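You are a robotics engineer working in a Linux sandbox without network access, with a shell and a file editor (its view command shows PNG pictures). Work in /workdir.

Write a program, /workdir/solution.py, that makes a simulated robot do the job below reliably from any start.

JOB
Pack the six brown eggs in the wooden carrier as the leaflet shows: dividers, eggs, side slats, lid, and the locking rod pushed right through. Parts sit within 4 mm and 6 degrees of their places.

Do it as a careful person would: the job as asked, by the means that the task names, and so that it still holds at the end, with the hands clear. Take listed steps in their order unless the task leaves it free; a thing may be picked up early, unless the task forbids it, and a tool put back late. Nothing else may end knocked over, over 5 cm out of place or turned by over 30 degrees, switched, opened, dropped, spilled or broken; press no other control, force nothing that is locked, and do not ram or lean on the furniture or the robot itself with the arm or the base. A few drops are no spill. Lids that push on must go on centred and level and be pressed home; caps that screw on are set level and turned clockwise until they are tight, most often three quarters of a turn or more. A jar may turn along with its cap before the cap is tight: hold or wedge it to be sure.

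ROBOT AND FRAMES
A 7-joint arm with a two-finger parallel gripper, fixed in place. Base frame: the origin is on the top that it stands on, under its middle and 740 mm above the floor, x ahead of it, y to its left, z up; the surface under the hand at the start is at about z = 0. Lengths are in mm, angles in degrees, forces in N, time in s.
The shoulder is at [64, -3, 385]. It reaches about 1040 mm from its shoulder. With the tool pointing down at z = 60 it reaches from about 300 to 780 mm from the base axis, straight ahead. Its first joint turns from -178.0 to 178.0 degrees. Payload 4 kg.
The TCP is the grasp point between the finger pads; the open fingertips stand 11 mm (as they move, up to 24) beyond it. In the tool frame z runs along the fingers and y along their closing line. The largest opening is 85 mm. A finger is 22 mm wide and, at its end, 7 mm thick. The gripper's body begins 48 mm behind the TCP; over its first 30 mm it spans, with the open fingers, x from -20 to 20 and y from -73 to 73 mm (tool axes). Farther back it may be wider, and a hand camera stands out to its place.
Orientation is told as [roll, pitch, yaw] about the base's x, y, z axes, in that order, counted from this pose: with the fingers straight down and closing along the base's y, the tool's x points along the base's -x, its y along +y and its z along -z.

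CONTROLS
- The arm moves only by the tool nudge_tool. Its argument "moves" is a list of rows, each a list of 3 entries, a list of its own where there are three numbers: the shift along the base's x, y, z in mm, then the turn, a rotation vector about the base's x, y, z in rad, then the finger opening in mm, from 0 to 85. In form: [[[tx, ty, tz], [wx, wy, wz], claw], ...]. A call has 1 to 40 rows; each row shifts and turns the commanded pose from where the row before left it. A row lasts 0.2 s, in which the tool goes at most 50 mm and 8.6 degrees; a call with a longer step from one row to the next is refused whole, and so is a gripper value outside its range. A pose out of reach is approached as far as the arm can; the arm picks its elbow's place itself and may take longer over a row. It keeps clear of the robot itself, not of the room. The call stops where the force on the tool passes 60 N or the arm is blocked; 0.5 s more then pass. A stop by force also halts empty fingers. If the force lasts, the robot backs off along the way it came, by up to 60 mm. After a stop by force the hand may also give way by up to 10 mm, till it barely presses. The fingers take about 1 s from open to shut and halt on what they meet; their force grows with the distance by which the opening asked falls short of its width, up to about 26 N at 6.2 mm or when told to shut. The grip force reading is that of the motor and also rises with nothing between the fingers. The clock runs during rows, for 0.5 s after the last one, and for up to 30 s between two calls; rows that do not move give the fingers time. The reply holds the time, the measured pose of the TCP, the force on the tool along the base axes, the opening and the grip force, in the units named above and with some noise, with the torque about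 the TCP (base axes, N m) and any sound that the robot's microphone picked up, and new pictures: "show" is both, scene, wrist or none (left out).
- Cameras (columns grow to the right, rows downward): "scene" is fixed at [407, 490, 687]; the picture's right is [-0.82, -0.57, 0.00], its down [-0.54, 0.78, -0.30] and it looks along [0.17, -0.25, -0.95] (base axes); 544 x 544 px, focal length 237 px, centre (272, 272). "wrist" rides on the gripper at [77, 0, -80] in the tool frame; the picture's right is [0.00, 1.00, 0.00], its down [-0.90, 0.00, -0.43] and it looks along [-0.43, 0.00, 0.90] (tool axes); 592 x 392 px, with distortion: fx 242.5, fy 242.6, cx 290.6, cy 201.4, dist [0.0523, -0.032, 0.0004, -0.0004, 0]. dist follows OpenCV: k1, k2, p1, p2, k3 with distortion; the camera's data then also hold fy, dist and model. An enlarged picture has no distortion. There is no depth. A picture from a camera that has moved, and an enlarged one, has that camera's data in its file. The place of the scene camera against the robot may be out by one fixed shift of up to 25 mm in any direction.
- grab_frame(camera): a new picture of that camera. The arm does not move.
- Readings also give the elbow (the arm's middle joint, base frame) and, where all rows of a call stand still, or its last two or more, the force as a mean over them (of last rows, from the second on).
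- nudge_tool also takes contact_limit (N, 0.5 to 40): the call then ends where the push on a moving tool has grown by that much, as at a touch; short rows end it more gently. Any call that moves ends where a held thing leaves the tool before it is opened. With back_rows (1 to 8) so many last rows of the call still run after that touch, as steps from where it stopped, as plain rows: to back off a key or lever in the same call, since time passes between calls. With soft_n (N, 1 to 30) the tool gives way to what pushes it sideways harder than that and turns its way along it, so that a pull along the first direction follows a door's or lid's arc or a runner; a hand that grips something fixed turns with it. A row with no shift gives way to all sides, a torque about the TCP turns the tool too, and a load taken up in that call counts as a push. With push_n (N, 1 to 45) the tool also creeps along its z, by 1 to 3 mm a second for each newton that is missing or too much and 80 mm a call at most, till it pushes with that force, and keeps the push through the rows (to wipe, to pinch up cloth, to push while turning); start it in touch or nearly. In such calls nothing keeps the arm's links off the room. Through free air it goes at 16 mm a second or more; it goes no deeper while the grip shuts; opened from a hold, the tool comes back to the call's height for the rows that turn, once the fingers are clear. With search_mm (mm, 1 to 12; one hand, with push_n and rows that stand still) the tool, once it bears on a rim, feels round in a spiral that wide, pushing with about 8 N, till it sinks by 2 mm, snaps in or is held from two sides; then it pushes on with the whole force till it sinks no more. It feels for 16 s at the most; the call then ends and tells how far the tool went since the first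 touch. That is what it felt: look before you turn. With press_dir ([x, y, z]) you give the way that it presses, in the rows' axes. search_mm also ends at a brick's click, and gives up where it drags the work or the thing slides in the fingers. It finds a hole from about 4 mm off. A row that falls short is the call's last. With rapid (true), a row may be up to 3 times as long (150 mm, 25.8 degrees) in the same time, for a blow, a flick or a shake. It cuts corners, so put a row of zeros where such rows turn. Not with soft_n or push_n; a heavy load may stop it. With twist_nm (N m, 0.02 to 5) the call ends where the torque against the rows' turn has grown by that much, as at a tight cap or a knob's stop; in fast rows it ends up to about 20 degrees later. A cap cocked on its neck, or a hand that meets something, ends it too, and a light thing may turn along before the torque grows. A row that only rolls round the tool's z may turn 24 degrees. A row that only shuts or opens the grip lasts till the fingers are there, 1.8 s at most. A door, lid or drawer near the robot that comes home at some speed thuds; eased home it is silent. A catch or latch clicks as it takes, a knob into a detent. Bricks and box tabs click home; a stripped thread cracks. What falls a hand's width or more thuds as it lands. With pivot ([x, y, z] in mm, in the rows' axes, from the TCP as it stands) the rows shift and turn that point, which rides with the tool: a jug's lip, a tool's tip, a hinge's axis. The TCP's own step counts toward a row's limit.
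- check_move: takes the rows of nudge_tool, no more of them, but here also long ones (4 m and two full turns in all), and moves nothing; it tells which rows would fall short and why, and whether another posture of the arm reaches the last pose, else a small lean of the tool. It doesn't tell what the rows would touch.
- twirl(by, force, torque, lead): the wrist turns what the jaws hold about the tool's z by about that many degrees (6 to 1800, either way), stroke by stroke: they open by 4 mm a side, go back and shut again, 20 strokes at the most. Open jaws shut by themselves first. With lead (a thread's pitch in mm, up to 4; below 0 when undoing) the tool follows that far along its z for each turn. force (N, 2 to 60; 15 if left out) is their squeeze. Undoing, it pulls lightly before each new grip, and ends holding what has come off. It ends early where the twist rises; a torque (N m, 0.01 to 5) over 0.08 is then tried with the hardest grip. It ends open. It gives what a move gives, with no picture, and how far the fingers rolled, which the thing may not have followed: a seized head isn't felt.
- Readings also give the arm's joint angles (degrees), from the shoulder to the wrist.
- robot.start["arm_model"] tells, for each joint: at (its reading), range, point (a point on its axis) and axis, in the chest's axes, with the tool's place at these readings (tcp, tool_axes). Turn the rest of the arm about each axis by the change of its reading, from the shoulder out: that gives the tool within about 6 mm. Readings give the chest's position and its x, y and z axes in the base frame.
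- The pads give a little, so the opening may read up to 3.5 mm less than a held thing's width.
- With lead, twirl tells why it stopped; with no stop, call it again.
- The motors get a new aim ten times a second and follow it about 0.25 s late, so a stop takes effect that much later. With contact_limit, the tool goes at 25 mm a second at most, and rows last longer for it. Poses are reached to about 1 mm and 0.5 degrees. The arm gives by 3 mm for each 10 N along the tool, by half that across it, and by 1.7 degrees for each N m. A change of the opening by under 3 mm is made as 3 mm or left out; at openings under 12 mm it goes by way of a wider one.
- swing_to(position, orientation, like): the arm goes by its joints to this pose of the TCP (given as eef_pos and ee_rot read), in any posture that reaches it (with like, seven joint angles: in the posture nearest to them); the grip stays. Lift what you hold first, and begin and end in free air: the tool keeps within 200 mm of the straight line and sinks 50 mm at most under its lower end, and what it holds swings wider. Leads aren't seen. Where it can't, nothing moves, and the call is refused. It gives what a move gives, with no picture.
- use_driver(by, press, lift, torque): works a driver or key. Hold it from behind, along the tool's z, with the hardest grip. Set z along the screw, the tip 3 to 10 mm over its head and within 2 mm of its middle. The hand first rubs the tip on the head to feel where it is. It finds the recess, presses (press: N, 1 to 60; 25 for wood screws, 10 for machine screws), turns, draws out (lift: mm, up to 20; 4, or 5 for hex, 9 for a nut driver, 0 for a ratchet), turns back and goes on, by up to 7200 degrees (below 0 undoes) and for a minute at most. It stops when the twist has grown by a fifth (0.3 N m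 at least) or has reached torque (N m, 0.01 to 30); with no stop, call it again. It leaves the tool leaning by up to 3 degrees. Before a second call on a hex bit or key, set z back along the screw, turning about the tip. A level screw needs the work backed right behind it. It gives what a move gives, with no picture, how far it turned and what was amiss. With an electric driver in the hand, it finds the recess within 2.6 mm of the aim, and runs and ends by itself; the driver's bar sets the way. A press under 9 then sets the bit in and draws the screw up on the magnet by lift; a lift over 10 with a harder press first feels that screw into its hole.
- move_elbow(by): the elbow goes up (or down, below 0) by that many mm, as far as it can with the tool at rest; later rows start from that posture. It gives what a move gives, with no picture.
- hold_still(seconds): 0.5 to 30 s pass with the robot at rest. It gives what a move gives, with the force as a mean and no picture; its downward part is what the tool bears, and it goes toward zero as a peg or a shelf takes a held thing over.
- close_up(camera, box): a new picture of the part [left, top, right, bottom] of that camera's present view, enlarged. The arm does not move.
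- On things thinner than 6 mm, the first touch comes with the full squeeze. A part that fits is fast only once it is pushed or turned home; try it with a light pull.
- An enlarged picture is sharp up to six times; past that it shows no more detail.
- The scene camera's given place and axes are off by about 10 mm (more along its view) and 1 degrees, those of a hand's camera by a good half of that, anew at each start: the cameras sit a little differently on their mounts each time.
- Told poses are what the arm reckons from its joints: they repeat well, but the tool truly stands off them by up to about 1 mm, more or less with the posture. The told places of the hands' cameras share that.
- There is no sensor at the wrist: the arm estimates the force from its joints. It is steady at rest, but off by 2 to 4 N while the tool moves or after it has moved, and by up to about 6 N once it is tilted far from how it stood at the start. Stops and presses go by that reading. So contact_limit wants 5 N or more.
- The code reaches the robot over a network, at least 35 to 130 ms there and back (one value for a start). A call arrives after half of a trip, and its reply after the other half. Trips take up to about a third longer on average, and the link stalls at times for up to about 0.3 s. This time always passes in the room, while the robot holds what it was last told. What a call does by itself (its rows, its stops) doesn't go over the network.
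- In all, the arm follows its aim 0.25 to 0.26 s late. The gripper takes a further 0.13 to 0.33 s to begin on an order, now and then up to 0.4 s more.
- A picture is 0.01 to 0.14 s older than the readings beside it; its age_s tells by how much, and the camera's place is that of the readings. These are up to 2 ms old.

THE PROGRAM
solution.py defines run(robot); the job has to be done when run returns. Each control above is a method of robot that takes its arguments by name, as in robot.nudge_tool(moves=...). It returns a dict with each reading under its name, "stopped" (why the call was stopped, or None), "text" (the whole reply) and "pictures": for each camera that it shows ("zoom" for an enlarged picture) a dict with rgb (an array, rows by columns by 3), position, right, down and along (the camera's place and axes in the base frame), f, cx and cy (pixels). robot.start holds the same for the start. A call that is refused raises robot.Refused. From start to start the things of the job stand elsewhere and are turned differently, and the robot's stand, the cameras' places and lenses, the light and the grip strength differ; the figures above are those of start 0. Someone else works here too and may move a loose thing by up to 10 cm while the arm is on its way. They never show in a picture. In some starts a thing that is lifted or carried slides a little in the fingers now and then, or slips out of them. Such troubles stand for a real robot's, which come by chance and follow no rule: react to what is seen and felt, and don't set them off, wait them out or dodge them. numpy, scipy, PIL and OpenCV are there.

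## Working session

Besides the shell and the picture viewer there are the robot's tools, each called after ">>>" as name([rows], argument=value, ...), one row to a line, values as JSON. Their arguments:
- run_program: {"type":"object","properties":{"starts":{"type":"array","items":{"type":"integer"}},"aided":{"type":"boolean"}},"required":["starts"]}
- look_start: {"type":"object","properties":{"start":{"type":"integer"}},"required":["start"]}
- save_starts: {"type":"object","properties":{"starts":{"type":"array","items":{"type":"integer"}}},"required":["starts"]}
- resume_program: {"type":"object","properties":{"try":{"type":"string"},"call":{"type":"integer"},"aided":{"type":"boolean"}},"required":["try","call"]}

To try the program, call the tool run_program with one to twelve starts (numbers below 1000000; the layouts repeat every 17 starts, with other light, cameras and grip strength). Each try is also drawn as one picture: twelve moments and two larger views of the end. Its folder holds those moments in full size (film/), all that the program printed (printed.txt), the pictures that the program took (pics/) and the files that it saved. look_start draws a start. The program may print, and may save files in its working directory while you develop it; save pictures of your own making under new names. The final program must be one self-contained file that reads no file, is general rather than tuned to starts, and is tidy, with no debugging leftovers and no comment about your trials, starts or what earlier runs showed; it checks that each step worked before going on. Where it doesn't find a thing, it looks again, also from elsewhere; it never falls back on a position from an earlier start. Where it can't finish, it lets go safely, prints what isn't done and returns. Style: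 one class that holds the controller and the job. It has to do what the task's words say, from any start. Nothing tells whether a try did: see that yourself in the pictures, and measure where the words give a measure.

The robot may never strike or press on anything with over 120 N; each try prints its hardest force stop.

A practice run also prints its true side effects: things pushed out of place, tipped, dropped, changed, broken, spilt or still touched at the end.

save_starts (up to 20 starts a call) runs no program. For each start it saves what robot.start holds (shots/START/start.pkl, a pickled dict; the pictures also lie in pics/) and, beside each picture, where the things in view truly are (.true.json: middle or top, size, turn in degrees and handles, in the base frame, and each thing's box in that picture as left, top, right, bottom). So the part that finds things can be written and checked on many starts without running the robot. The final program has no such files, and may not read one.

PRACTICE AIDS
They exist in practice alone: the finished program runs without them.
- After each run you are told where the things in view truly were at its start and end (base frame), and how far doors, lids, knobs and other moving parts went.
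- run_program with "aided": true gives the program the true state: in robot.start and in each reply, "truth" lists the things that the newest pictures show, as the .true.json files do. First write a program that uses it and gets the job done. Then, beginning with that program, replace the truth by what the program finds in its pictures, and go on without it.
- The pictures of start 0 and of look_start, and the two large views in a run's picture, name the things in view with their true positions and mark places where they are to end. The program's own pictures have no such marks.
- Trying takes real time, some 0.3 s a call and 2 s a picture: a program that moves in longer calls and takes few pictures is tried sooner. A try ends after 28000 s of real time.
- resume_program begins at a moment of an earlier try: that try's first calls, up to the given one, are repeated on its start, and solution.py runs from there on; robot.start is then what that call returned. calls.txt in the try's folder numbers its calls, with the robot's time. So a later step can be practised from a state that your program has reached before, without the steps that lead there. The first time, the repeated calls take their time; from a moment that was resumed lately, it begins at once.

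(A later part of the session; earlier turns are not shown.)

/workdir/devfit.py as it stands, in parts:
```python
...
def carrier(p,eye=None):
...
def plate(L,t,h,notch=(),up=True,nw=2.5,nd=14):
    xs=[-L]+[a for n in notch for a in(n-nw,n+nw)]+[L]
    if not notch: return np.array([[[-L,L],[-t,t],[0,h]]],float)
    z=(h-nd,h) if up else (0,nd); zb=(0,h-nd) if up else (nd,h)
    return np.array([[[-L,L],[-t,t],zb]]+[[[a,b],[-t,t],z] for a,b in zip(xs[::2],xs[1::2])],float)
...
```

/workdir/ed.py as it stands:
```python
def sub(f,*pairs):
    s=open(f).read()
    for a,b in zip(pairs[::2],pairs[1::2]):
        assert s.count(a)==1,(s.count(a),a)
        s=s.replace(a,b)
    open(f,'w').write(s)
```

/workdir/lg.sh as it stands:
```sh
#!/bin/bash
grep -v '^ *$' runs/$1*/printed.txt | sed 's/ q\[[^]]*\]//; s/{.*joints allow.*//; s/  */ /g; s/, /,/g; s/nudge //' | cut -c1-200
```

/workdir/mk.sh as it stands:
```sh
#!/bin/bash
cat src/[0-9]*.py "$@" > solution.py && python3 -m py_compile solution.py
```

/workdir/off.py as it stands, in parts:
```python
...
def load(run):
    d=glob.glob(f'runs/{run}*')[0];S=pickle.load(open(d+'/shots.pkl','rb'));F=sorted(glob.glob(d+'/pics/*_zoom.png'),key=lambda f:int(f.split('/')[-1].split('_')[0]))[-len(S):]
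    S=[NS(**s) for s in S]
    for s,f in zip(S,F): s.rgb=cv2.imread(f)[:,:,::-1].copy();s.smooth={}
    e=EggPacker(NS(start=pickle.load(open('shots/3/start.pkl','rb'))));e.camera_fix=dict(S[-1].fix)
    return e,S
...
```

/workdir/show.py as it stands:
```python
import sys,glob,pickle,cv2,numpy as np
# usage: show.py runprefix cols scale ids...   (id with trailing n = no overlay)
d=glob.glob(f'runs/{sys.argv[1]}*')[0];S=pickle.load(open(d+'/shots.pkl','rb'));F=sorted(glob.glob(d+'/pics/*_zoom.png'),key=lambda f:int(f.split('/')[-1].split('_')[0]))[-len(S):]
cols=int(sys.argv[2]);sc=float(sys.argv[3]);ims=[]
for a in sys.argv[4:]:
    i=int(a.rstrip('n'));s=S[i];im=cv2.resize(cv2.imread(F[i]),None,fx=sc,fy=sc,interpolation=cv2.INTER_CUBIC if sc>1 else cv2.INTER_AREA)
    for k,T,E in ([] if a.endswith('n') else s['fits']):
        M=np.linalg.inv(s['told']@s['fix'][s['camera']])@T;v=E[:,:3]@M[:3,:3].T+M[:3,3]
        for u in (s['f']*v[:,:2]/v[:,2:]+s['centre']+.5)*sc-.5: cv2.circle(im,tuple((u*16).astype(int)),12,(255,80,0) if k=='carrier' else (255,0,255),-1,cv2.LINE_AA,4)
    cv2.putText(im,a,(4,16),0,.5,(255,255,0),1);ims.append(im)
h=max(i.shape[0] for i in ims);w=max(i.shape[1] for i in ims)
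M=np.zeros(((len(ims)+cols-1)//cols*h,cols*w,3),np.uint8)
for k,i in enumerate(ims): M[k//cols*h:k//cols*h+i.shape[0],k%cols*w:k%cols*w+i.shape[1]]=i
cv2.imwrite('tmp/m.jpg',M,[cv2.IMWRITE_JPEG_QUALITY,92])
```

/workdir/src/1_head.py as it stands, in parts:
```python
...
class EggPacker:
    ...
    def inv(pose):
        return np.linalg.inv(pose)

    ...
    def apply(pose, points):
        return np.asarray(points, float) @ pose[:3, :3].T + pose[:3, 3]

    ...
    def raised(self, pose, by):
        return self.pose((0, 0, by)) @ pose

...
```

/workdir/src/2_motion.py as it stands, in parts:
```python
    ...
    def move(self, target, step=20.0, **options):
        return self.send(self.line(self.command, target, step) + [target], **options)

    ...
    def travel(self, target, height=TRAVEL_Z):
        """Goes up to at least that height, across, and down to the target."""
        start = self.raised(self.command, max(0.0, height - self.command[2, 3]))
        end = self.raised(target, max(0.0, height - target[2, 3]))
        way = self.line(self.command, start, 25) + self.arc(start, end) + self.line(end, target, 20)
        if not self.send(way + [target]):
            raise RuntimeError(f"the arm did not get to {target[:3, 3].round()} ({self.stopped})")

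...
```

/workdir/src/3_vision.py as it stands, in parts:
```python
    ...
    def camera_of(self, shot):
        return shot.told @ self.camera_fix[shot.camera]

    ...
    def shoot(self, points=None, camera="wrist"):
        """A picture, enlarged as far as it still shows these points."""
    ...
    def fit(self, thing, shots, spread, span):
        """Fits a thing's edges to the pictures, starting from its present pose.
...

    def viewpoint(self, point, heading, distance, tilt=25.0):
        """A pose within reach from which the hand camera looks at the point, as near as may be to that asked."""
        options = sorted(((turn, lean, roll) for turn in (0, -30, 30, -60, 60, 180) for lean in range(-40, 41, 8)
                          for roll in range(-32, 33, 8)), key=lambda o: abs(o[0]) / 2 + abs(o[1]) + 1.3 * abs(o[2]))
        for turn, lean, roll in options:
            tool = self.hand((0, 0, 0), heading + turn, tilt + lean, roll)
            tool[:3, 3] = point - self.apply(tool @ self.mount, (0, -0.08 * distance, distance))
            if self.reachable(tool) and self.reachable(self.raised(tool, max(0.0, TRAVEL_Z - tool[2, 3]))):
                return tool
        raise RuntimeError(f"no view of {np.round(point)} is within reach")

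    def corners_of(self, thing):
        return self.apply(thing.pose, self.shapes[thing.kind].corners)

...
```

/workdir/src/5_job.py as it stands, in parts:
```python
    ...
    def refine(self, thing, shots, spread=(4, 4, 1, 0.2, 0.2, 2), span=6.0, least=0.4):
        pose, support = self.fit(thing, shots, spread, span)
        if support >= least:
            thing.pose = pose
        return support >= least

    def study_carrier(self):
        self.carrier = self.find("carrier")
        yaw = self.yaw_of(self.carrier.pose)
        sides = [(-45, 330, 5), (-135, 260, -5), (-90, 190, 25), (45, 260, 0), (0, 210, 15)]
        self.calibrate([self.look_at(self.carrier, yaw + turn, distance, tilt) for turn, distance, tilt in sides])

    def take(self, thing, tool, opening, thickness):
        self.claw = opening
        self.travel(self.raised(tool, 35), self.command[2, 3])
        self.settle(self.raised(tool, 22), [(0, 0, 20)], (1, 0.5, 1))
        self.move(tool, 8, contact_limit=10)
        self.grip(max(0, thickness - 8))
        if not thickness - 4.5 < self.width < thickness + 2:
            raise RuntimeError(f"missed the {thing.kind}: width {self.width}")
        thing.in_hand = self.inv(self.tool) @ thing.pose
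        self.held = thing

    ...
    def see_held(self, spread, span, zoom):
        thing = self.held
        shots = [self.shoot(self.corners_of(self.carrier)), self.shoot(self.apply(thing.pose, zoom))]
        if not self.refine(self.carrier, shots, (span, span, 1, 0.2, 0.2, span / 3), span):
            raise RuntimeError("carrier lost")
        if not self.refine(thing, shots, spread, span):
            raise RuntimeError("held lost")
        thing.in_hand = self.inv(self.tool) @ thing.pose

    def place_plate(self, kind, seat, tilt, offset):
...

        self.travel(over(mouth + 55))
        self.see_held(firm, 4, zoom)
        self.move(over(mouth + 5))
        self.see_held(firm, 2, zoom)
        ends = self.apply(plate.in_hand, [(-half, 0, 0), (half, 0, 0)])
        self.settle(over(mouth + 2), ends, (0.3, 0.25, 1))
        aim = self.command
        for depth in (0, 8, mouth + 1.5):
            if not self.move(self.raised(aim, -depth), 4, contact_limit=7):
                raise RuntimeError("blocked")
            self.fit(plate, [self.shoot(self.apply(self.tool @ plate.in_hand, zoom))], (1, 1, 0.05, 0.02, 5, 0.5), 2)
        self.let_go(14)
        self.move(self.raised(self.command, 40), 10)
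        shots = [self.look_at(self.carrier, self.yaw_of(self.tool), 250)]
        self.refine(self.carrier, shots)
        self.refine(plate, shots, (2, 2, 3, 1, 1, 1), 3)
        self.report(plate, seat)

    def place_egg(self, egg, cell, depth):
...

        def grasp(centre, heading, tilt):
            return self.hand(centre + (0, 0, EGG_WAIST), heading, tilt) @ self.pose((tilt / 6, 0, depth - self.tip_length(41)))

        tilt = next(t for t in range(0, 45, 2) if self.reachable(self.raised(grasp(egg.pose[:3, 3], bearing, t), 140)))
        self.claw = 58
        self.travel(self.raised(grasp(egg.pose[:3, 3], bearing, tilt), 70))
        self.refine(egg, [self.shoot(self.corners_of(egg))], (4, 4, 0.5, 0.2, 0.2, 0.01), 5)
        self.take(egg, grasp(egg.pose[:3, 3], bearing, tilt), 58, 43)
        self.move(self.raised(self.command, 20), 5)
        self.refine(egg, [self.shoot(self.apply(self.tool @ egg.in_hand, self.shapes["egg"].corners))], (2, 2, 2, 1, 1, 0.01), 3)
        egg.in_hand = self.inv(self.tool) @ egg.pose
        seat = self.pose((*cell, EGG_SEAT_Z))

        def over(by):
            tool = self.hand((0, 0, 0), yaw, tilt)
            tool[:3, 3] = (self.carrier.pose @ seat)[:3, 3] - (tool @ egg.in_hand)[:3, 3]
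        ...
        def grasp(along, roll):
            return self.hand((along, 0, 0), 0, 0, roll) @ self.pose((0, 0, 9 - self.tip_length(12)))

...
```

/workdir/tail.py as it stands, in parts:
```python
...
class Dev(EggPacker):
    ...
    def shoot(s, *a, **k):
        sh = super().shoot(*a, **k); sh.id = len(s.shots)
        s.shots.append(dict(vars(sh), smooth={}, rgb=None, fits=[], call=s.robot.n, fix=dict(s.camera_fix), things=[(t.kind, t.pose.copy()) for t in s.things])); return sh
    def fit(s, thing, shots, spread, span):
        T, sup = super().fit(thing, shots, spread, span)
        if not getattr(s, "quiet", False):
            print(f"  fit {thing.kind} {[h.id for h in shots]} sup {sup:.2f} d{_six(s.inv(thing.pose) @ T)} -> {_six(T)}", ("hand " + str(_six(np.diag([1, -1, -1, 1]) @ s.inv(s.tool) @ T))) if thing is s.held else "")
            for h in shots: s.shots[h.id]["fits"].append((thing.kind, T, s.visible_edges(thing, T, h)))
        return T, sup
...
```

```bash
cd /workdir && for s in 1 2 6 7; do echo "== $s"; ./lg.sh 007_start$s | tail -12 | cut -c1-190; done
```

```text
== 1
 #66 t103.0 p[413.4,38.5,76.8] r[-0.1,21.9,141.3] F[2.8,0.9,0.5] M[0.02,0.17,-0.12] w4.0 g23.8 
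 #67 t104.2 p[413.7,39.0,76.8] r[-0.1,21.9,141.3] F[1.4,0.4,-0.4] M[0.02,0.12,0.03] w4.0 g24.5 
 settle 5 [[-0.21,-0.03,0.06],[-0.21,-0.19,0.01]]
 #68 t105.2 p[413.8,39.0,76.9] r[-0.2,21.9,141.3] F[1.5,0.4,-0.2] M[0.02,0.13,0.03] w4.0 g23.8 
 TRUTH short divider [432,25,40] -39.0 180
 fit short [23] sup 0.64 d[-0.01 0.18 -0. 0.09 3.47 0. ] -> [432.31 23.75 41.87 -38.74 3.77 0.19] hand [ 9.18 -0.48 -41.45 -0.14 25.66 -0.05]
 #70 t106.6 p[414.1,39.6,68.8] r[-0.2,21.9,141.3] F[1.3,0.2,1.0] M[0.1,0.04,-0.03] w4.0 g23.7 
 TRUTH short divider [433,25,32] -39.0 180
 fit short [24] sup 0.44 d[-0.85 -0.07 -0. -0.06 -4.97 0. ] -> [431.8 24.67 33.77 -38.92 -4.68 0.19] hand [ 8.41 -0.73 -41.13 -0.29 17.22 -0.11]
 #72 t108.1 p[413.7,39.4,62.3] r[-0.1,22.0,141.3] F[1.9,0.5,2.5] M[0.28,0.2,-0.14] w4.0 g23.9 stopped in row 4: the force on the tool changed by as much as was asked; the commanded pose now 
ERROR y: d.run() | ~~~~~^^ | File "solution.py",line 749,in run | self.place_plate("short",self.pose((x,0,FLOOR_Z),-90),22,-15) | ~~~~~~~~~~~~~~~~^^^^^^^^^^^^^^^^^^^^^^^^^^^^^^^^^^^^^^^^^^^^
 TRUTH short divider [432,25,26] -39.0 180
== 2
 #73 t110.8 p[465.7,98.9,77.3] r[0.2,21.6,130.4] F[-1.2,0.8,-2.5] M[-0.09,-0.36,-0.06] w4.0 g38.9 
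 #74 t112.0 p[466.1,99.3,77.1] r[0.2,21.6,130.4] F[-1.7,1.0,-2.6] M[-0.06,-0.41,0.01] w4.0 g39.3 
 settle 5 [[-0.23,-0.02,0.22],[-0.23,0.27,0.09]]
 #75 t112.9 p[466.1,99.3,77.2] r[0.2,21.6,130.4] F[-1.8,1.1,-2.5] M[-0.08,-0.42,0.01] w4.0 g39.2 
 TRUTH short divider [482,81,55] -50.0 180
 fit short [23] sup 0.72 d[ 0.49 -0.44 0. -0.02 0.93 -0. ] -> [482.19 80.81 41.04 -49.83 1.13 -0.19] hand [ 9.47 0.42 -42.64 -0.17 22.73 -0.06]
 #77 t114.4 p[465.7,98.8,68.9] r[0.2,21.6,130.4] F[-1.1,2.4,-1.9] M[-0.25,-0.35,-0.07] w4.0 g39.7 
 TRUTH short divider [481,81,47] -50.0 180
 fit short [24] sup 0.61 d[-0.35 -0.23 -0. -0.08 -1.49 0. ] -> [481.41 81.09 32.74 -49.89 -1.3 -0.18] hand [ 8.7 0.64 -42.34 -0.23 20.3 -0.08]
 #79 t116.8 p[466.2,99.2,48.1] r[0.2,21.7,130.4] F[-2.9,4.1,0.7] M[-0.44,-0.52,0.12] w4.0 g39.2 stopped in row 7: the force on the tool changed by as much as was asked; the commanded pose no
ERROR y: d.run() | ~~~~~^^ | File "solution.py",line 749,in run | self.place_plate("short",self.pose((x,0,FLOOR_Z),-90),22,-15) | ~~~~~~~~~~~~~~~~^^^^^^^^^^^^^^^^^^^^^^^^^^^^^^^^^^^^^^^^^^^^
 TRUTH short divider [482,81,26] -50.0 180
== 6
 #40 t71.8 p[484.1,68.4,78.0] r[0.1,11.8,-133.1] F[-0.4,-2.4,0.1] M[0.17,-0.07,0.02] w4.0 g34.5 
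 #41 t73.1 p[483.4,67.5,77.5] r[0.1,11.8,-133.1] F[0.7,-2.2,0.4] M[0.38,0.04,0.18] w4.0 g33.8 
 settle 11 [[-0.26,-0.0,-0.12],[-0.26,0.13,0.1]]
 #42 t74.1 p[483.3,67.5,77.5] r[0.1,11.8,-133.1] F[0.5,-2.4,0.4] M[0.41,0.01,0.19] w4.0 g33.8 
 TRUTH long divider [485,69,51] 47.0 0
 fit long [12] sup 0.63 d[-0.25 0.21 -0. 0. 1.01 -0. ] -> [485.04 69.04 40.64 46.35 1.13 -0.1 ] hand [ -5.27 -0.16 -36.55 -0.54 12.93 -0.11]
 #44 t75.7 p[482.9,67.8,69.0] r[0.1,11.8,-133.1] F[-0.8,-0.4,0.8] M[0.1,-0.07,-0.03] w4.0 g34.1 
 TRUTH long divider [485,69,43] 47.0 0
 fit long [13] sup 0.55 d[ 0.27 0.43 -0. -0.02 1.58 -0. ] -> [484.83 69.86 32.14 46.33 1.7 -0.1 ] hand [ -4.77 0.06 -36.66 -0.56 13.5 -0.12]
 #46 t78.0 p[482.9,67.3,52.7] r[0.1,11.8,-133.1] F[0.1,-0.5,2.2] M[-0.04,0.21,0.12] w4.0 g33.8 stopped in row 7: the force on the tool changed by as much as was asked; the commanded pose now
ERROR in run | try: d.run() | ~~~~~^^ | File "solution.py",line 747,in run | self.place_plate("long",self.pose((0,0,FLOOR_Z)),12,3) | ~~~~~~~~~~~~~~~~^^^^^^^^^^^^^^^^^^^^^^^^^^^^^^^^^^^^^^^^
 TRUTH long divider [485,69,26] 47.0 0
== 7
 #101 t151.3 p[478.6,71.9,78.3] r[-0.1,22.1,163.0] F[0.2,-1.3,-2.0] M[0.0,0.02,-0.06] w4.0 g25.7 
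 settle 3 [[-0.16,-0.2,-0.01],[-0.16,-0.22,0.34]]
 #102 t152.3 p[478.7,71.9,78.4] r[-0.1,22.1,163.0] F[0.2,-1.4,-1.9] M[0.0,0.02,-0.06] w4.0 g25.8 
 TRUTH short divider [502,65,51] -17.0 172
 fit short [34] sup 0.68 d[ 0.33 0.14 -0.01 -0.09 3.16 -0. ] -> [501.93 66.48 42.26 -17.45 3.17 0.09] hand [ 8.45 1.54 -42.44 -0.54 25.27 -0.21]
 #104 t153.7 p[478.6,71.4,70.5] r[-0.1,22.2,163.0] F[0.7,-2.2,-2.3] M[-0.1,-0.22,0.01] w4.0 g26.0 
 TRUTH short divider [502,64,43] -17.0 172
 fit short [35] sup 0.53 d[ 1.21 -0.12 -0.01 -0.16 3.2 -0. ] -> [502.65 65.45 34.4 -17.52 3.1 0.09] hand [ 9.26 1.27 -42.77 -0.62 25.3 -0.24]
 #106 t155.0 p[478.0,71.5,65.5] r[-0.1,22.2,163.1] F[-0.1,0.0,0.2] M[-0.26,-0.05,-0.07] w4.0 g25.6 stopped in row 3: the force on the tool changed by as much as was asked; the commanded pose
ERROR y: d.run() | ~~~~~^^ | File "solution.py",line 749,in run | self.place_plate("short",self.pose((x,0,FLOOR_Z),-90),22,-15) | ~~~~~~~~~~~~~~~~^^^^^^^^^^^^^^^^^^^^^^^^^^^^^^^^^^^^^^^^^^^^
 TRUTH long divider [492,37,26] 74.0 0
 TRUTH short divider [501,65,39] -17.0 172
```

```bash
cd /workdir && for s in 4 5; do echo "== $s"; ./lg.sh 007_start$s | tail -18 | cut -c1-190; grep ERROR runs/007_start$s/printed.txt | tail -c 200; done
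```

```text
== 4
 #116 t172.2 p[632.3,176.7,197.0] r[-0.1,50.2,-160.0] F[1.2,0.0,0.9] M[0.17,0.23,0.11] w14.0 g0.0 
 #118 t175.6 p[705.0,203.4,239.6] r[-0.3,25.1,-160.1] F[0.6,-0.9,0.2] M[0.18,0.22,0.05] w14.0 g0.0 
 fit egg [38,39] sup 1.00 d[-0.36 1.29 -0.68 0. 0.01 0. ] -> [678.83 197.63 36.32 46. 0.01 0. ] 
 fit egg [38,39] sup 0.97 d[-0.42 -0.17 -0.43 0. 0. 0.01] -> [731.83 250.58 36.57 46. 0. 0.01] 
 fit egg [38,39] sup 0.99 d[-1.28 -0.81 0.12 -0. -0.01 0.01] -> [784.69 303.52 37.12 46. -0.01 0.01] 
 fit egg [38,39] sup 0.94 d[-1.09 0.75 -0.46 -0. 0.01 -0. ] -> [731.7 144.74 36.54 46. 0.01 -0. ] 
 fit egg [38,39] sup 0.95 d[-1.81 0.01 -0.53 0. -0. 0.01] -> [784.73 197.7 36.47 46. -0. 0.01] 
 fit egg [38,39] sup 0.97 d[-1.36 -0.56 0.1 -0. 0. 0.01] -> [837.46 250.63 37.1 46. 0. 0.01] 
 #120 t179.7 p[678.5,196.9,135.2] r[0.0,0.0,-162.5] F[-0.6,-0.6,0.8] M[0.17,-0.05,0.06] w57.6 g0.0 
 fit egg [40] sup 0.88 d[ 0.04 -0.67 -0.31 0. 0.03 -0. ] -> [679.34 197.2 36.01 46. 0.04 0. ] 
 #122 t181.4 p[679.3,195.9,99.9] r[0.0,0.0,-162.5] F[-0.5,-0.2,-0.1] M[0.18,-0.01,0.18] w57.6 g0.0 
 #123 t182.6 p[678.9,196.0,87.4] r[0.0,0.1,-162.5] F[0.6,0.3,2.3] M[0.05,0.13,0.14] w57.6 g0.1 
 #124 t183.8 p[679.5,196.5,87.3] r[0.0,0.0,-162.5] F[-0.4,0.9,1.9] M[-0.01,0.0,0.06] w57.6 g0.0 
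 #125 t184.9 p[679.2,197.1,86.9] r[0.0,0.0,-162.5] F[-0.1,0.8,1.6] M[0.11,0.03,0.02] w57.6 g0.0 
 settle 3 [[-0.16,-0.05,0.24]]
 #126 t186.6 p[679.3,196.1,64.9] r[0.0,0.0,-162.5] F[-1.4,1.0,0.5] M[0.05,-0.13,0.04] w57.6 g0.1 
 #127 t188.9 p[678.9,196.4,65.9] r[-0.1,0.1,-162.4] F[-0.6,1.8,-0.3] M[0.18,-0.1,-0.02] w37.6 g7.6 
ERROR ution.py",line 649,in place_egg | self.take(egg,grasp(egg.pose[:3,3],bearing,tilt),58,43) | ~~~~~~~~~^^^^^^^^^^^^^^^^^^^^^^^^^^^^^^^^^^^^^^^^^^^^^^^^^^^^ | File "solution.py",line 575,
^^^^^^^^^^^^^^^^^^^^^^^^^^^^^^^^^^^^^^ |   File "solution.py", line 575, in take |     raise RuntimeError(f"missed the {thing.kind}: width {self.width}") | RuntimeError: missed the egg: width 37.6 | 
== 5
FIND egg
 #110 t171.9 p[592.0,137.0,195.7] r[-0.3,50.1,-160.4] F[-2.2,3.2,1.8] M[-0.17,-0.07,-0.34] w14.0 g0.0 
 #112 t175.8 p[665.0,164.3,238.6] r[-0.1,24.9,-160.2] F[-0.4,-0.9,-0.7] M[0.29,-0.15,0.18] w14.0 g0.1 
 fit egg [38,39] sup 1.00 d[-0.06 1.48 -0.96 0. -0. -0. ] -> [636.1 172.18 36.04 35. -0. -0. ] 
 fit egg [38,39] sup 0.94 d[ 0.33 1.16 -0.7 0. 0.01 0. ] -> [697.61 215.14 36.3 35. 0.01 0. ] 
 fit egg [38,39] sup 0.97 d[ 0.04 0.02 -0.3 -0. 0.01 -0. ] -> [759.02 258.04 36.7 35. 0.01 -0. ] 
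 fit egg [38,39] sup 0.94 d[-0.28 1.1 -1.01 -0. 0.01 -0.01] -> [679.14 110.74 35.99 35. 0.01 -0.01] 
 fit egg [38,39] sup 0.96 d[ 0.13 0.73 -1.07 -0. 0. 0. ] -> [740.69 153.67 35.93 35. 0. 0. ] 
 fit egg [38,39] sup 0.95 d[ 0.28 0.57 -0.19 -0. 0.01 -0. ] -> [801.9 196.63 36.81 35. 0.01 -0. ] 
 #114 t179.7 p[635.9,172.2,133.9] r[0.0,0.0,-163.3] F[-1.1,0.3,0.3] M[0.13,-0.13,0.21] w57.5 g0.1 
 fit egg [40] sup 0.93 d[ 0.29 -0.3 -0.47 0. 0.03 0.02] -> [636.51 172.1 35.57 35. 0.02 0.01] 
 #116 t181.4 p[636.4,171.8,98.8] r[0.0,0.0,-163.3] F[-1.2,1.0,-1.4] M[0.01,-0.2,0.14] w57.5 g0.0 
 #117 t182.6 p[636.4,171.1,85.5] r[0.0,0.0,-163.3] F[0.8,1.7,-0.6] M[-0.07,0.16,0.11] w57.5 g0.1 
 #118 t183.8 p[636.6,172.0,86.2] r[0.0,0.0,-163.3] F[2.1,0.4,0.2] M[0.07,0.41,0.04] w57.5 g0.1 
 settle 2 [[0.06,-0.12,-0.01]]
 #119 t185.4 p[636.5,171.6,63.7] r[0.0,0.0,-163.3] F[0.0,0.6,-2.3] M[0.11,-0.04,0.13] w57.5 g0.2 
 #120 t187.2 p[636.5,171.6,63.9] r[0.0,0.0,-163.3] F[0.2,0.4,-1.9] M[0.13,-0.02,0.12] w37.9 g10.7 
ERROR ution.py",line 649,in place_egg | self.take(egg,grasp(egg.pose[:3,3],bearing,tilt),58,43) | ~~~~~~~~~^^^^^^^^^^^^^^^^^^^^^^^^^^^^^^^^^^^^^^^^^^^^^^^^^^^^ | File "solution.py",line 575,
^^^^^^^^^^^^^^^^^^^^^^^^^^^^^^^^^^^^^^ |   File "solution.py", line 575, in take |     raise RuntimeError(f"missed the {thing.kind}: width {self.width}") | RuntimeError: missed the egg: width 37.9 | 
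```

```bash
cd /workdir && ./lg.sh 007_start1 | tail -42 | head -31 | cut -c1-170; echo; ./lg.sh 007_start6 | grep -v '^ #' | tail -22 | cut -c1-170; echo;  ./lg.sh 007_start7 | grep -v '^ #' | tail -22 | cut -c1-170
```

```text
 #42 t71.7 p[417.0,4.1,207.4] r[0.2,25.0,-128.1] F[4.2,-0.3,-0.8] M[0.34,0.51,0.3] w14.1 g0.0 
 fit carrier [15] sup 0.84 d[-1.26 0.12 0.96 -0. -0.04 0.06] -> [449.66 45.8 -0.23 51.12 0.37 0.1 ] 
 fit long [15] sup 0.69 d[-0.95 -0.1 0.98 0.29 0.25 -0.08] -> [450.39 45.93 12.85 51.4 0.62 -0.18] 
RESULT long [ 0.48 -0.47 0.98 0.28 0.25 -0.28]
FIND short
 #45 t75.5 p[374.6,-237.4,158.2] r[-0.1,10.0,-130.8] F[1.6,0.5,1.1] M[0.0,0.19,-0.02] w14.1 g0.2 
 fit short [16] sup 0.76 d[-2.21 0.78 -0.14 -0.08 -0.01 0.02] -> [ 384.96 -224.16 9.86 48.92 -0.01 0.02] 
 #47 t77.9 p[369.6,-242.1,104.3] r[-0.3,21.8,-131.3] F[1.9,-1.8,1.6] M[0.48,0.07,0.38] w24.0 g0.0 
 fit short [17] sup 0.80 d[1.73 0.11 0.63 0.06 0.01 0.02] -> [ 386.01 -222.78 10.5 48.98 -0. 0.04] 
 #49 t79.6 p[370.4,-240.2,80.5] r[-0.3,21.8,-131.3] F[1.1,-0.7,0.7] M[0.27,-0.04,0.14] w24.0 g0.1 
 #50 t80.7 p[370.2,-240.1,67.4] r[-0.3,21.8,-131.3] F[1.2,-0.2,0.7] M[0.1,0.11,0.38] w24.0 g0.0 
 #51 t81.9 p[370.7,-241.1,68.3] r[-0.2,21.8,-131.3] F[1.0,0.3,-1.1] M[0.1,0.16,0.22] w24.0 g0.1 
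 settle 2 [[0.09,-0.43,0.44]]
 #52 t83.6 p[370.4,-240.6,45.4] r[-0.3,21.8,-131.3] F[1.3,-0.6,1.9] M[0.15,0.19,0.27] w24.0 g0.1 
 #53 t85.3 p[370.3,-240.7,45.4] r[0.1,22.2,-131.1] F[1.4,-0.3,1.3] M[0.2,0.21,0.29] w4.0 g24.3 
 #54 t87.1 p[370.1,-240.6,85.7] r[0.1,22.2,-131.1] F[2.2,0.2,-1.4] M[0.23,0.13,0.18] w4.0 g24.1 
 TRUTH short divider [386,-223,50] 49.0 179
 fit short [18] sup 0.54 d[ 0. 0.02 -0. -0.09 0. 0. ] -> [ 385.9 -222.75 50.8 48.77 -0. -0.09] hand [ 8.88 -0.1 -41.32 -0.1 22.2 -0.04]
 #56 t95.8 p[413.4,38.1,145.2] r[0.5,22.2,141.5] F[1.8,1.1,1.2] M[0.01,0.21,-0.07] w4.0 g23.9 
 #57 t96.7 p[413.1,38.3,129.6] r[0.4,22.2,141.4] F[1.9,-0.1,0.9] M[0.11,-0.01,0.13] w4.0 g24.3 
 TRUTH short divider [431,23,93] -39.0 179
 fit carrier [19,20] sup 0.85 d[ 0.5 -0.45 0.17 0.06 -0.19 0.14] -> [450.32 45.9 -0.06 51.18 0.18 0.25] 
 fit short [19,20] sup 0.48 d[ 0. -0.75 -0. -0.01 0. 0. ] -> [431.02 22.54 94.7 -38.86 -0. -0.37] hand [ 8.88 -0.84 -41.32 -0.11 22.2 -0.04]
 #60 t98.3 p[414.8,39.2,80.2] r[0.3,21.9,141.3] F[1.3,0.3,0.9] M[0.18,-0.04,0.05] w4.0 g24.1 
 TRUTH short divider [433,24,44] -39.0 179
 fit carrier [21,22] sup 0.86 d[ 0.24 0.07 -0.32 0.02 -0.15 0.03] -> [450.41 46.13 -0.38 51.2 0.03 0.27] 
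 fit short [21,22] sup 0.58 d[ 0.34 0.19 -0. -0.12 0. 0. ] -> [432.97 23.52 45.17 -39.03 0.3 -0.28] hand [ 9.2 -0.66 -41.45 -0.24 22.2 -0.09]
 #63 t99.5 p[413.8,39.4,76.3] r[0.2,21.9,141.3] F[1.9,0.5,0.3] M[0.05,0.12,0.12] w4.0 g24.9 
 #64 t100.7 p[414.1,39.4,76.8] r[-0.2,21.9,141.3] F[1.6,1.8,0.3] M[0.04,0.13,-0.04] w4.0 g24.3 
 #65 t101.8 p[414.4,38.7,76.9] r[-0.1,22.0,141.3] F[2.4,1.6,0.4] M[-0.01,0.29,0.01] w4.0 g24.7 
 #66 t103.0 p[413.4,38.5,76.8] r[-0.1,21.9,141.3] F[2.8,0.9,0.5] M[0.02,0.17,-0.12] w4.0 g23.8 

 TRUTH slotted board [350,-117,9] 25.0 0
 TRUTH rod rest [236,12,15] 61.0 0
CAL [-1.49 2. 1.26 0.38 -0.62 -0.1 ] [485.65 68.99 -0.25 46.28 0.09 -0. ]
FIND long
 fit long [5] sup 0.76 d[-0.32 -0.7 0.04 -0.06 0.01 -0.01] -> [ 350. -117.77 10.04 24.94 0.01 -0.01] 
 fit long [6] sup 0.82 d[-0.24 0.19 0.21 -0.04 0.01 -0. ] -> [ 349.71 -117.7 10.25 24.9 0.02 -0.01] 
 settle 1 [[0.0,-0.16,-0.02]]
 TRUTH long divider [351,-118,64] 25.0 0
 fit long [7] sup 0.71 d[ 0.21 -0.88 -0. -0.3 0. 0. ] -> [ 350.54 -118.35 50.34 24.62 0.02 0.1 ] hand [ -5.34 -0.42 -36.54 -0.31 11.92 -0.06]
 TRUTH long divider [486,70,109] 47.0 0
 fit carrier [8,9] sup 0.84 d[ 0.25 0.13 -0.4 -0.02 0.05 -0.06] -> [485.72 69.27 -0.65 46.26 0.14 -0.07] 
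 fit long [8,9] sup 0.65 d[ 0.04 -0.06 0. -0.31 -0. 0. ] -> [485.71 69.04 95.14 46.05 0.11 -0.2 ] hand [ -5.3 -0.48 -36.55 -0.62 11.92 -0.13]
 TRUTH long divider [486,70,55] 47.0 0
 fit carrier [10,11] sup 0.83 d[-0.1 -0.03 -0.8 0.05 0.06 -0.05] -> [485.68 69.17 -1.45 46.31 0.19 -0.11] 
 fit long [10,11] sup 0.62 d[ 0.28 0.11 -0. 0.08 0. -0. ] -> [485.97 69.97 44.74 46.15 0.12 -0.1 ] hand [ -5.03 -0.37 -36.6 -0.54 11.92 -0.11]
 settle 11 [[-0.26,-0.0,-0.12],[-0.26,0.13,0.1]]
 TRUTH long divider [485,69,51] 47.0 0
 fit long [12] sup 0.63 d[-0.25 0.21 -0. 0. 1.01 -0. ] -> [485.04 69.04 40.64 46.35 1.13 -0.1 ] hand [ -5.27 -0.16 -36.55 -0.54 12.93 -0.11]
 TRUTH long divider [485,69,43] 47.0 0
 fit long [13] sup 0.55 d[ 0.27 0.43 -0. -0.02 1.58 -0. ] -> [484.83 69.86 32.14 46.33 1.7 -0.1 ] hand [ -4.77 0.06 -36.66 -0.56 13.5 -0.12]
ERROR in run | try: d.run() | ~~~~~^^ | File "solution.py",line 747,in run | self.place_plate("long",self.pose((0,0,FLOOR_Z)),12,3) | ~~~~~~~~~~~~~~~~^^^^^^^^^^^^^^^^^^^^
 TRUTH long divider [485,69,26] 47.0 0

 fit short [26] sup 0.78 d[ 0.55 0.2 0.6 0.53 0.04 -0.11] -> [485.63 11.23 13.23 -16.93 0.15 0.27] 
RESULT short [0.94 0.54 1.33 0.42 0.01 0.15]
FIND short
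 fit short [27] sup 0.77 d[ 1.1 0.84 0.15 -0.6 0. -0.07] -> [ 371.07 -209.62 10.15 49.4 0. -0.07] 
 fit short [28] sup 0.78 d[-0.07 0.18 0.22 -0.06 0. -0.16] -> [ 370.88 -209.55 10.37 49.34 0.01 -0.23] 
 settle 2 [[-0.06,0.05,0.81]]
 TRUTH short divider [371,-210,64] 49.0 180
 fit short [29] sup 0.67 d[-0. 0.31 -0. -0.21 0. -0. ] -> [ 370.62 -209.63 50.71 49.24 -0.09 -0.37] hand [ 9.02 0.35 -42.66 -0.22 22.11 -0.08]
 TRUTH short divider [501,66,108] -17.0 176
 fit carrier [30,31] sup 0.84 d[ 0.27 0.3 0.16 -0. 0.04 -0.01] -> [492.99 39.06 0.02 72.65 -0.08 0.13] 
 fit short [30,31] sup 0.71 d[-0.88 0.84 -0. -0.23 -0. -0. ] -> [500.77 67.03 96.47 -17.4 0.01 0.09] hand [ 8.21 1.19 -42.33 -0.47 22.11 -0.18]
 TRUTH short divider [501,65,56] -17.0 172
 fit carrier [32,33] sup 0.85 d[-0.11 -0.04 -0.15 0. 0.03 0.06] -> [493. 38.95 -0.13 72.65 -0.05 0.19] 
 fit short [32,33] sup 0.62 d[-0.07 0.21 -0. 0.04 0. -0. ] -> [501.09 66.12 46.37 -17.32 0.01 0.18] hand [ 8.14 1.4 -42.31 -0.43 22.11 -0.16]
 settle 3 [[-0.16,-0.2,-0.01],[-0.16,-0.22,0.34]]
 TRUTH short divider [502,65,51] -17.0 172
 fit short [34] sup 0.68 d[ 0.33 0.14 -0.01 -0.09 3.16 -0. ] -> [501.93 66.48 42.26 -17.45 3.17 0.09] hand [ 8.45 1.54 -42.44 -0.54 25.27 -0.21]
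 TRUTH short divider [502,64,43] -17.0 172
 fit short [35] sup 0.53 d[ 1.21 -0.12 -0.01 -0.16 3.2 -0. ] -> [502.65 65.45 34.4 -17.52 3.1 0.09] hand [ 9.26 1.27 -42.77 -0.62 25.3 -0.24]
ERROR y: d.run() | ~~~~~^^ | File "solution.py",line 749,in run | self.place_plate("short",self.pose((x,0,FLOOR_Z),-90),22,-15) | ~~~~~~~~~~~~~~~~^^^^^^^^^^^^^^^^^^^^^^^^
 TRUTH long divider [492,37,26] 74.0 0
 TRUTH short divider [501,65,39] -17.0 172
```

```bash
cd /workdir
python3 show.py 007_start7 3 0.85 29 30 31 33 34n 35n; python3 - <<'E'
import pickle,numpy as np
for s in range(17):
    p=pickle.load(open(f'/workdir/shots/{s}/start.pkl','rb'))['pictures']['scene']
    print(s,np.round(p['position']),np.round(p['along'],2),round(p['f']),p['rgb'].shape)
E
```

```text
0 [407. 490. 687.] [ 0.17 -0.25 -0.95] 237 (544, 544, 3)
1 [401. 488. 687.] [ 0.03 -0.3  -0.95] 247 (544, 544, 3)
2 [ 234. -618.  705.] [ 0.34  0.79 -0.51] 204 (544, 544, 3)
3 [ 405. -620.  539.] [ 0.12  0.75 -0.65] 247 (544, 544, 3)
4 [  60. -472.  698.] [ 0.25  0.7  -0.67] 248 (544, 544, 3)
5 [  55. -624.  695.] [ 0.12  0.64 -0.76] 211 (544, 544, 3)
6 [ 408. -620.  540.] [ 0.21  0.74 -0.64] 234 (544, 544, 3)
7 [405. 620. 539.] [ 0.12 -0.74 -0.66] 261 (544, 544, 3)
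8 [236. 624. 539.] [ 0.4  -0.64 -0.66] 273 (544, 544, 3)
9 [ 234. -472.  540.] [ 0.36  0.69 -0.63] 232 (544, 544, 3)
10 [408. 478. 693.] [ 0.21 -0.56 -0.8 ] 231 (544, 544, 3)
11 [237. 474. 540.] [ 0.41 -0.66 -0.63] 247 (544, 544, 3)
12 [408. 486. 689.] [ 0.21 -0.35 -0.91] 259 (544, 544, 3)
13 [ 226. -618.  702.] [ 0.14  0.81 -0.58] 256 (544, 544, 3)
14 [234. 474. 538.] [ 0.35 -0.65 -0.67] 241 (544, 544, 3)
15 [404. 621. 538.] [ 0.11 -0.72 -0.68] 210 (544, 544, 3)
16 [ 238. -472.  702.] [ 0.44  0.69 -0.57] 206 (544, 544, 3)
```

View /workdir/tmp/m.jpg

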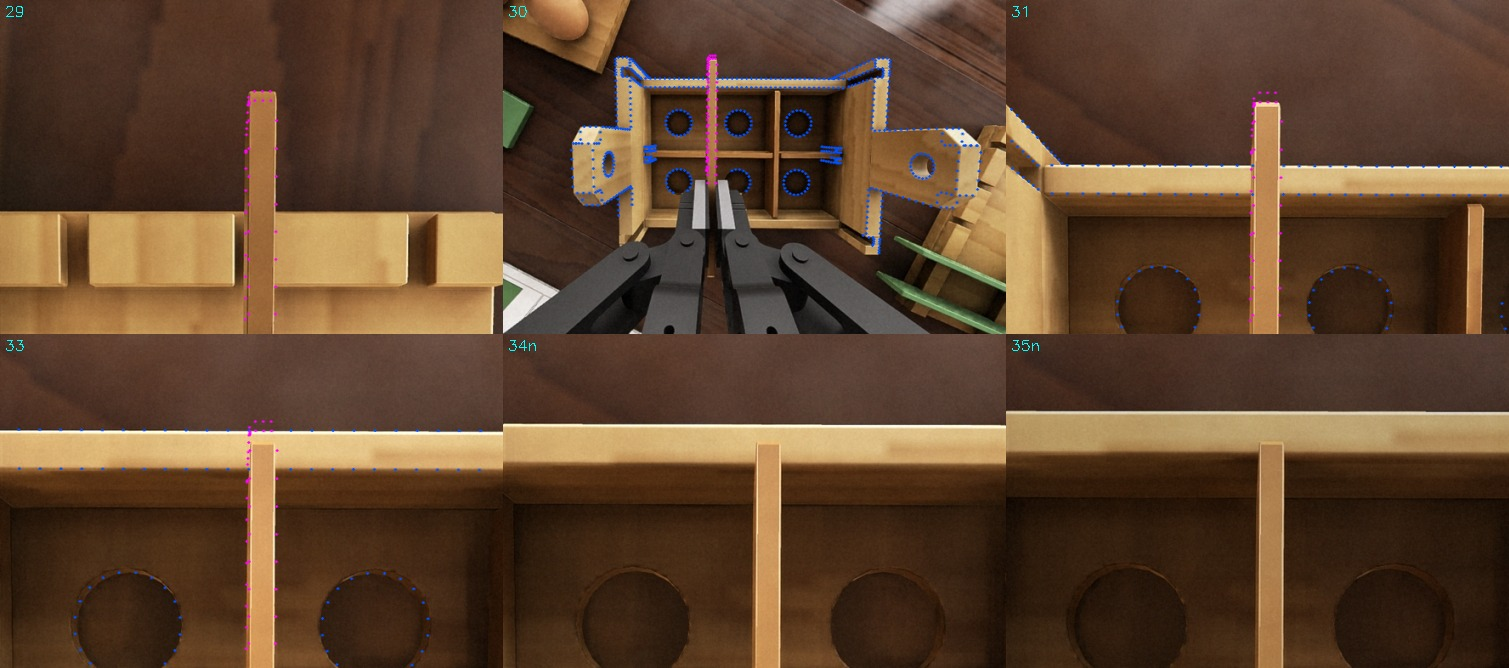

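```bash
cd /workdir && python3 - <<'E'
import pickle,numpy as np,cv2,json,glob
ims=[]
for s in range(17):
    p=pickle.load(open(f'shots/{s}/start.pkl','rb'))['pictures']['scene']
    R=np.array([p['right'],p['down'],p['along']]);v=R@(np.array([480,60,40])-p['position']);u=(p['f']*v[:2]/v[2]+[p['cx'],p['cy']]).astype(int)
    im=np.asarray(p['rgb'])[:,:,::-1];h=int(p['f']*380/v[2])
    c=cv2.resize(cv2.getRectSubPix(np.ascontiguousarray(im),(2*h,int(1.5*h)),tuple(map(float,u))),(300,225),interpolation=cv2.INTER_CUBIC)
    cv2.putText(c,str(s),(4,16),0,.5,(255,255,0),1);ims.append(c)
ims+= [ims[0]*0]*3
cv2.imwrite('tmp/m.jpg',np.vstack([np.hstack(ims[i:i+5]) for i in range(0,20,5)]))
E
```

```text
(no output)
```

View /workdir/tmp/m.jpg

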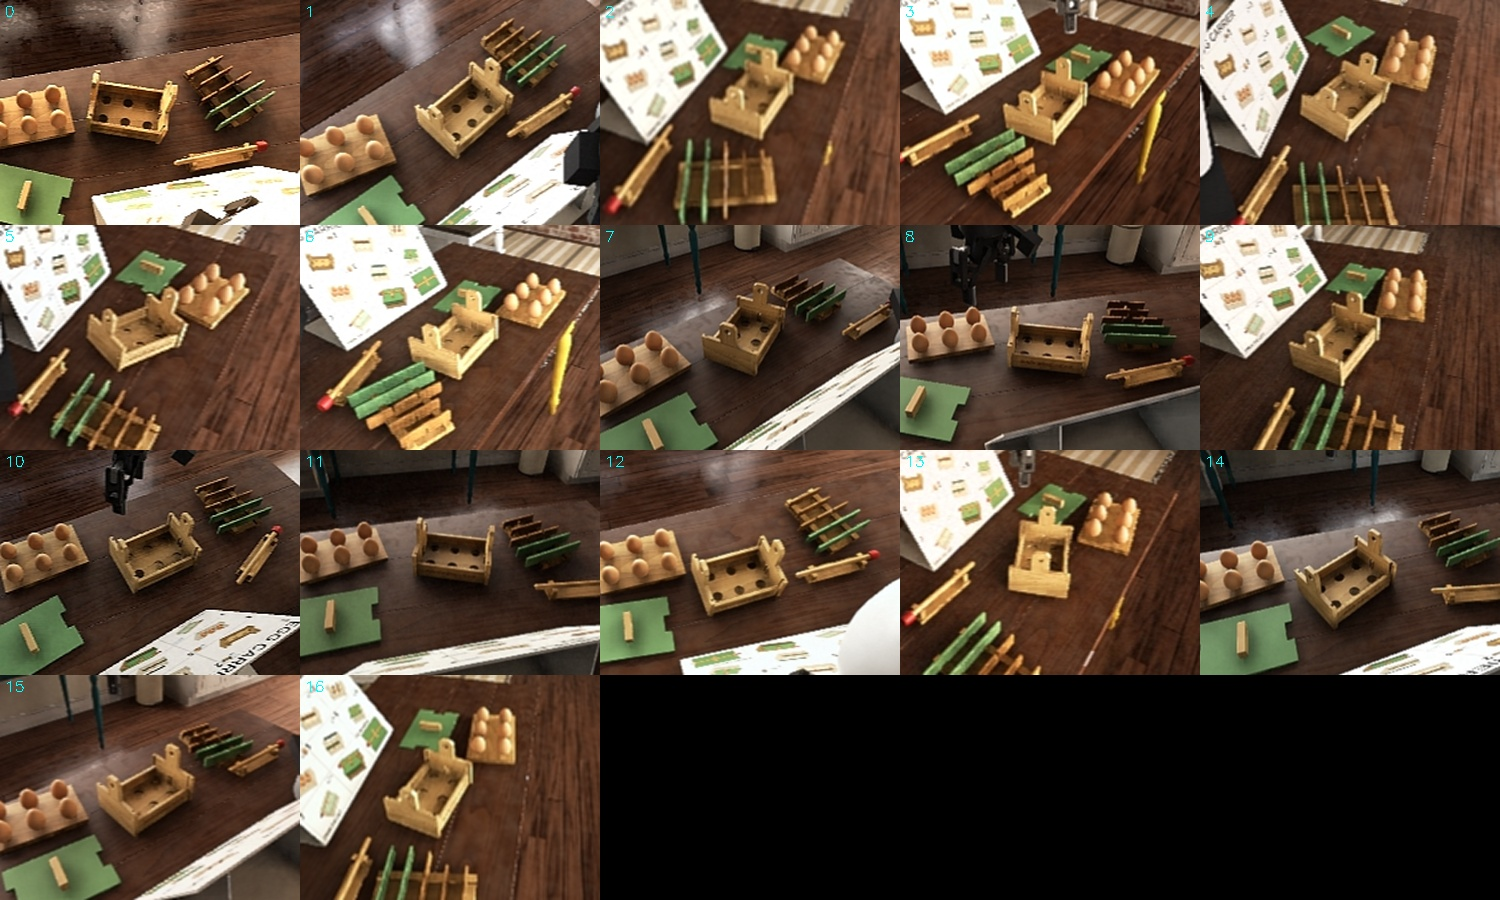

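```bash
cd /workdir
python3 - <<'E'
from ed import sub
sub('src/3_vision.py','''    def viewpoint(self''','''    def calibrate_scene(self):
        """Finds how the scene camera truly sits, from its view of the carrier."""
        corners = self.corners_of(self.carrier)
        for margin, spread, span in ((45, (35, 35, 35, 0.5, 0.5, 1), 45), (10, (8, 8, 8, 1, 1, 1), 8),
                                     (10, (4, 4, 4, 0.7, 0.7, 0.7), 2)):
            shot = self.shoot(np.vstack([corners - margin, corners + margin]), "scene")
            pose, support = self.fit(self.carrier, [shot], spread, span)
            self.camera_fix["scene"] = self.inv(shot.told) @ self.carrier.pose @ self.inv(pose) @ self.camera_of(shot)
        return support > 0.45

    def viewpoint(self''')
sub('src/5_job.py','''for turn, distance, tilt in sides])
''','''for turn, distance, tilt in sides])
        self.travel(self.raised(self.command, 120))
        self.calibrate_scene()
''',
'''    def take(self, thing, tool, opening, thickness):''','''    def take(self, thing, tool, opening, thickness, squeeze=8):''',
'max(0, thickness - 8)','max(0, thickness - squeeze)',
'''        if not self.refine(thing, shots, spread, span):
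            raise RuntimeError("held lost")
''','''        corners = self.corners_of(thing)
        shots.append(self.shoot(np.vstack([corners - 10, corners + 10]), "scene"))
        across = np.abs(thing.in_hand[1, :3]) > 0.7
        spread = [*np.where(across, 1, 12), *np.where(across, 10, 0.4)]
        if not self.refine(thing, shots, spread, 16, 0.3):
            raise RuntimeError("held lost")
''',
'''        for depth in (0, 8, mouth + 1.5):
            if not self.move(self.raised(aim, -depth), 4, contact_limit=7):
                raise RuntimeError("blocked")
            self.fit(plate, [self.shoot(self.apply(self.tool @ plate.in_hand, zoom))], (1, 1, 0.05, 0.02, 5, 0.5), 2)
''','''        for depth in (8, mouth + 1.5):
            if not self.move(self.raised(aim, -depth), 4, contact_limit=7):
                break
            if kind == "slat":
                self.see_held(firm, 2, zoom)
''',
'''        self.take(egg, grasp(egg.pose[:3, 3], bearing, tilt), 58, 43)''','''        egg.pose = self.pose(egg.pose[:3, 3], bearing)
        self.take(egg, grasp(egg.pose[:3, 3], bearing, tilt), 58, 38.5, 3.5)''')
sub('tail.py','''            for h in shots: s.shots[h.id]["fits"]''','''            for h in shots: s.shots[h.id]["fix"] = dict(s.camera_fix); s.shots[h.id]["fits"]''',
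'call=s.robot.n,','call=s.robot.n, truth=s.robot.truth, held=s.held and (s.held.kind, s.held.in_hand),')
E
./mk.sh tail.py
```

```text
(no output)
```

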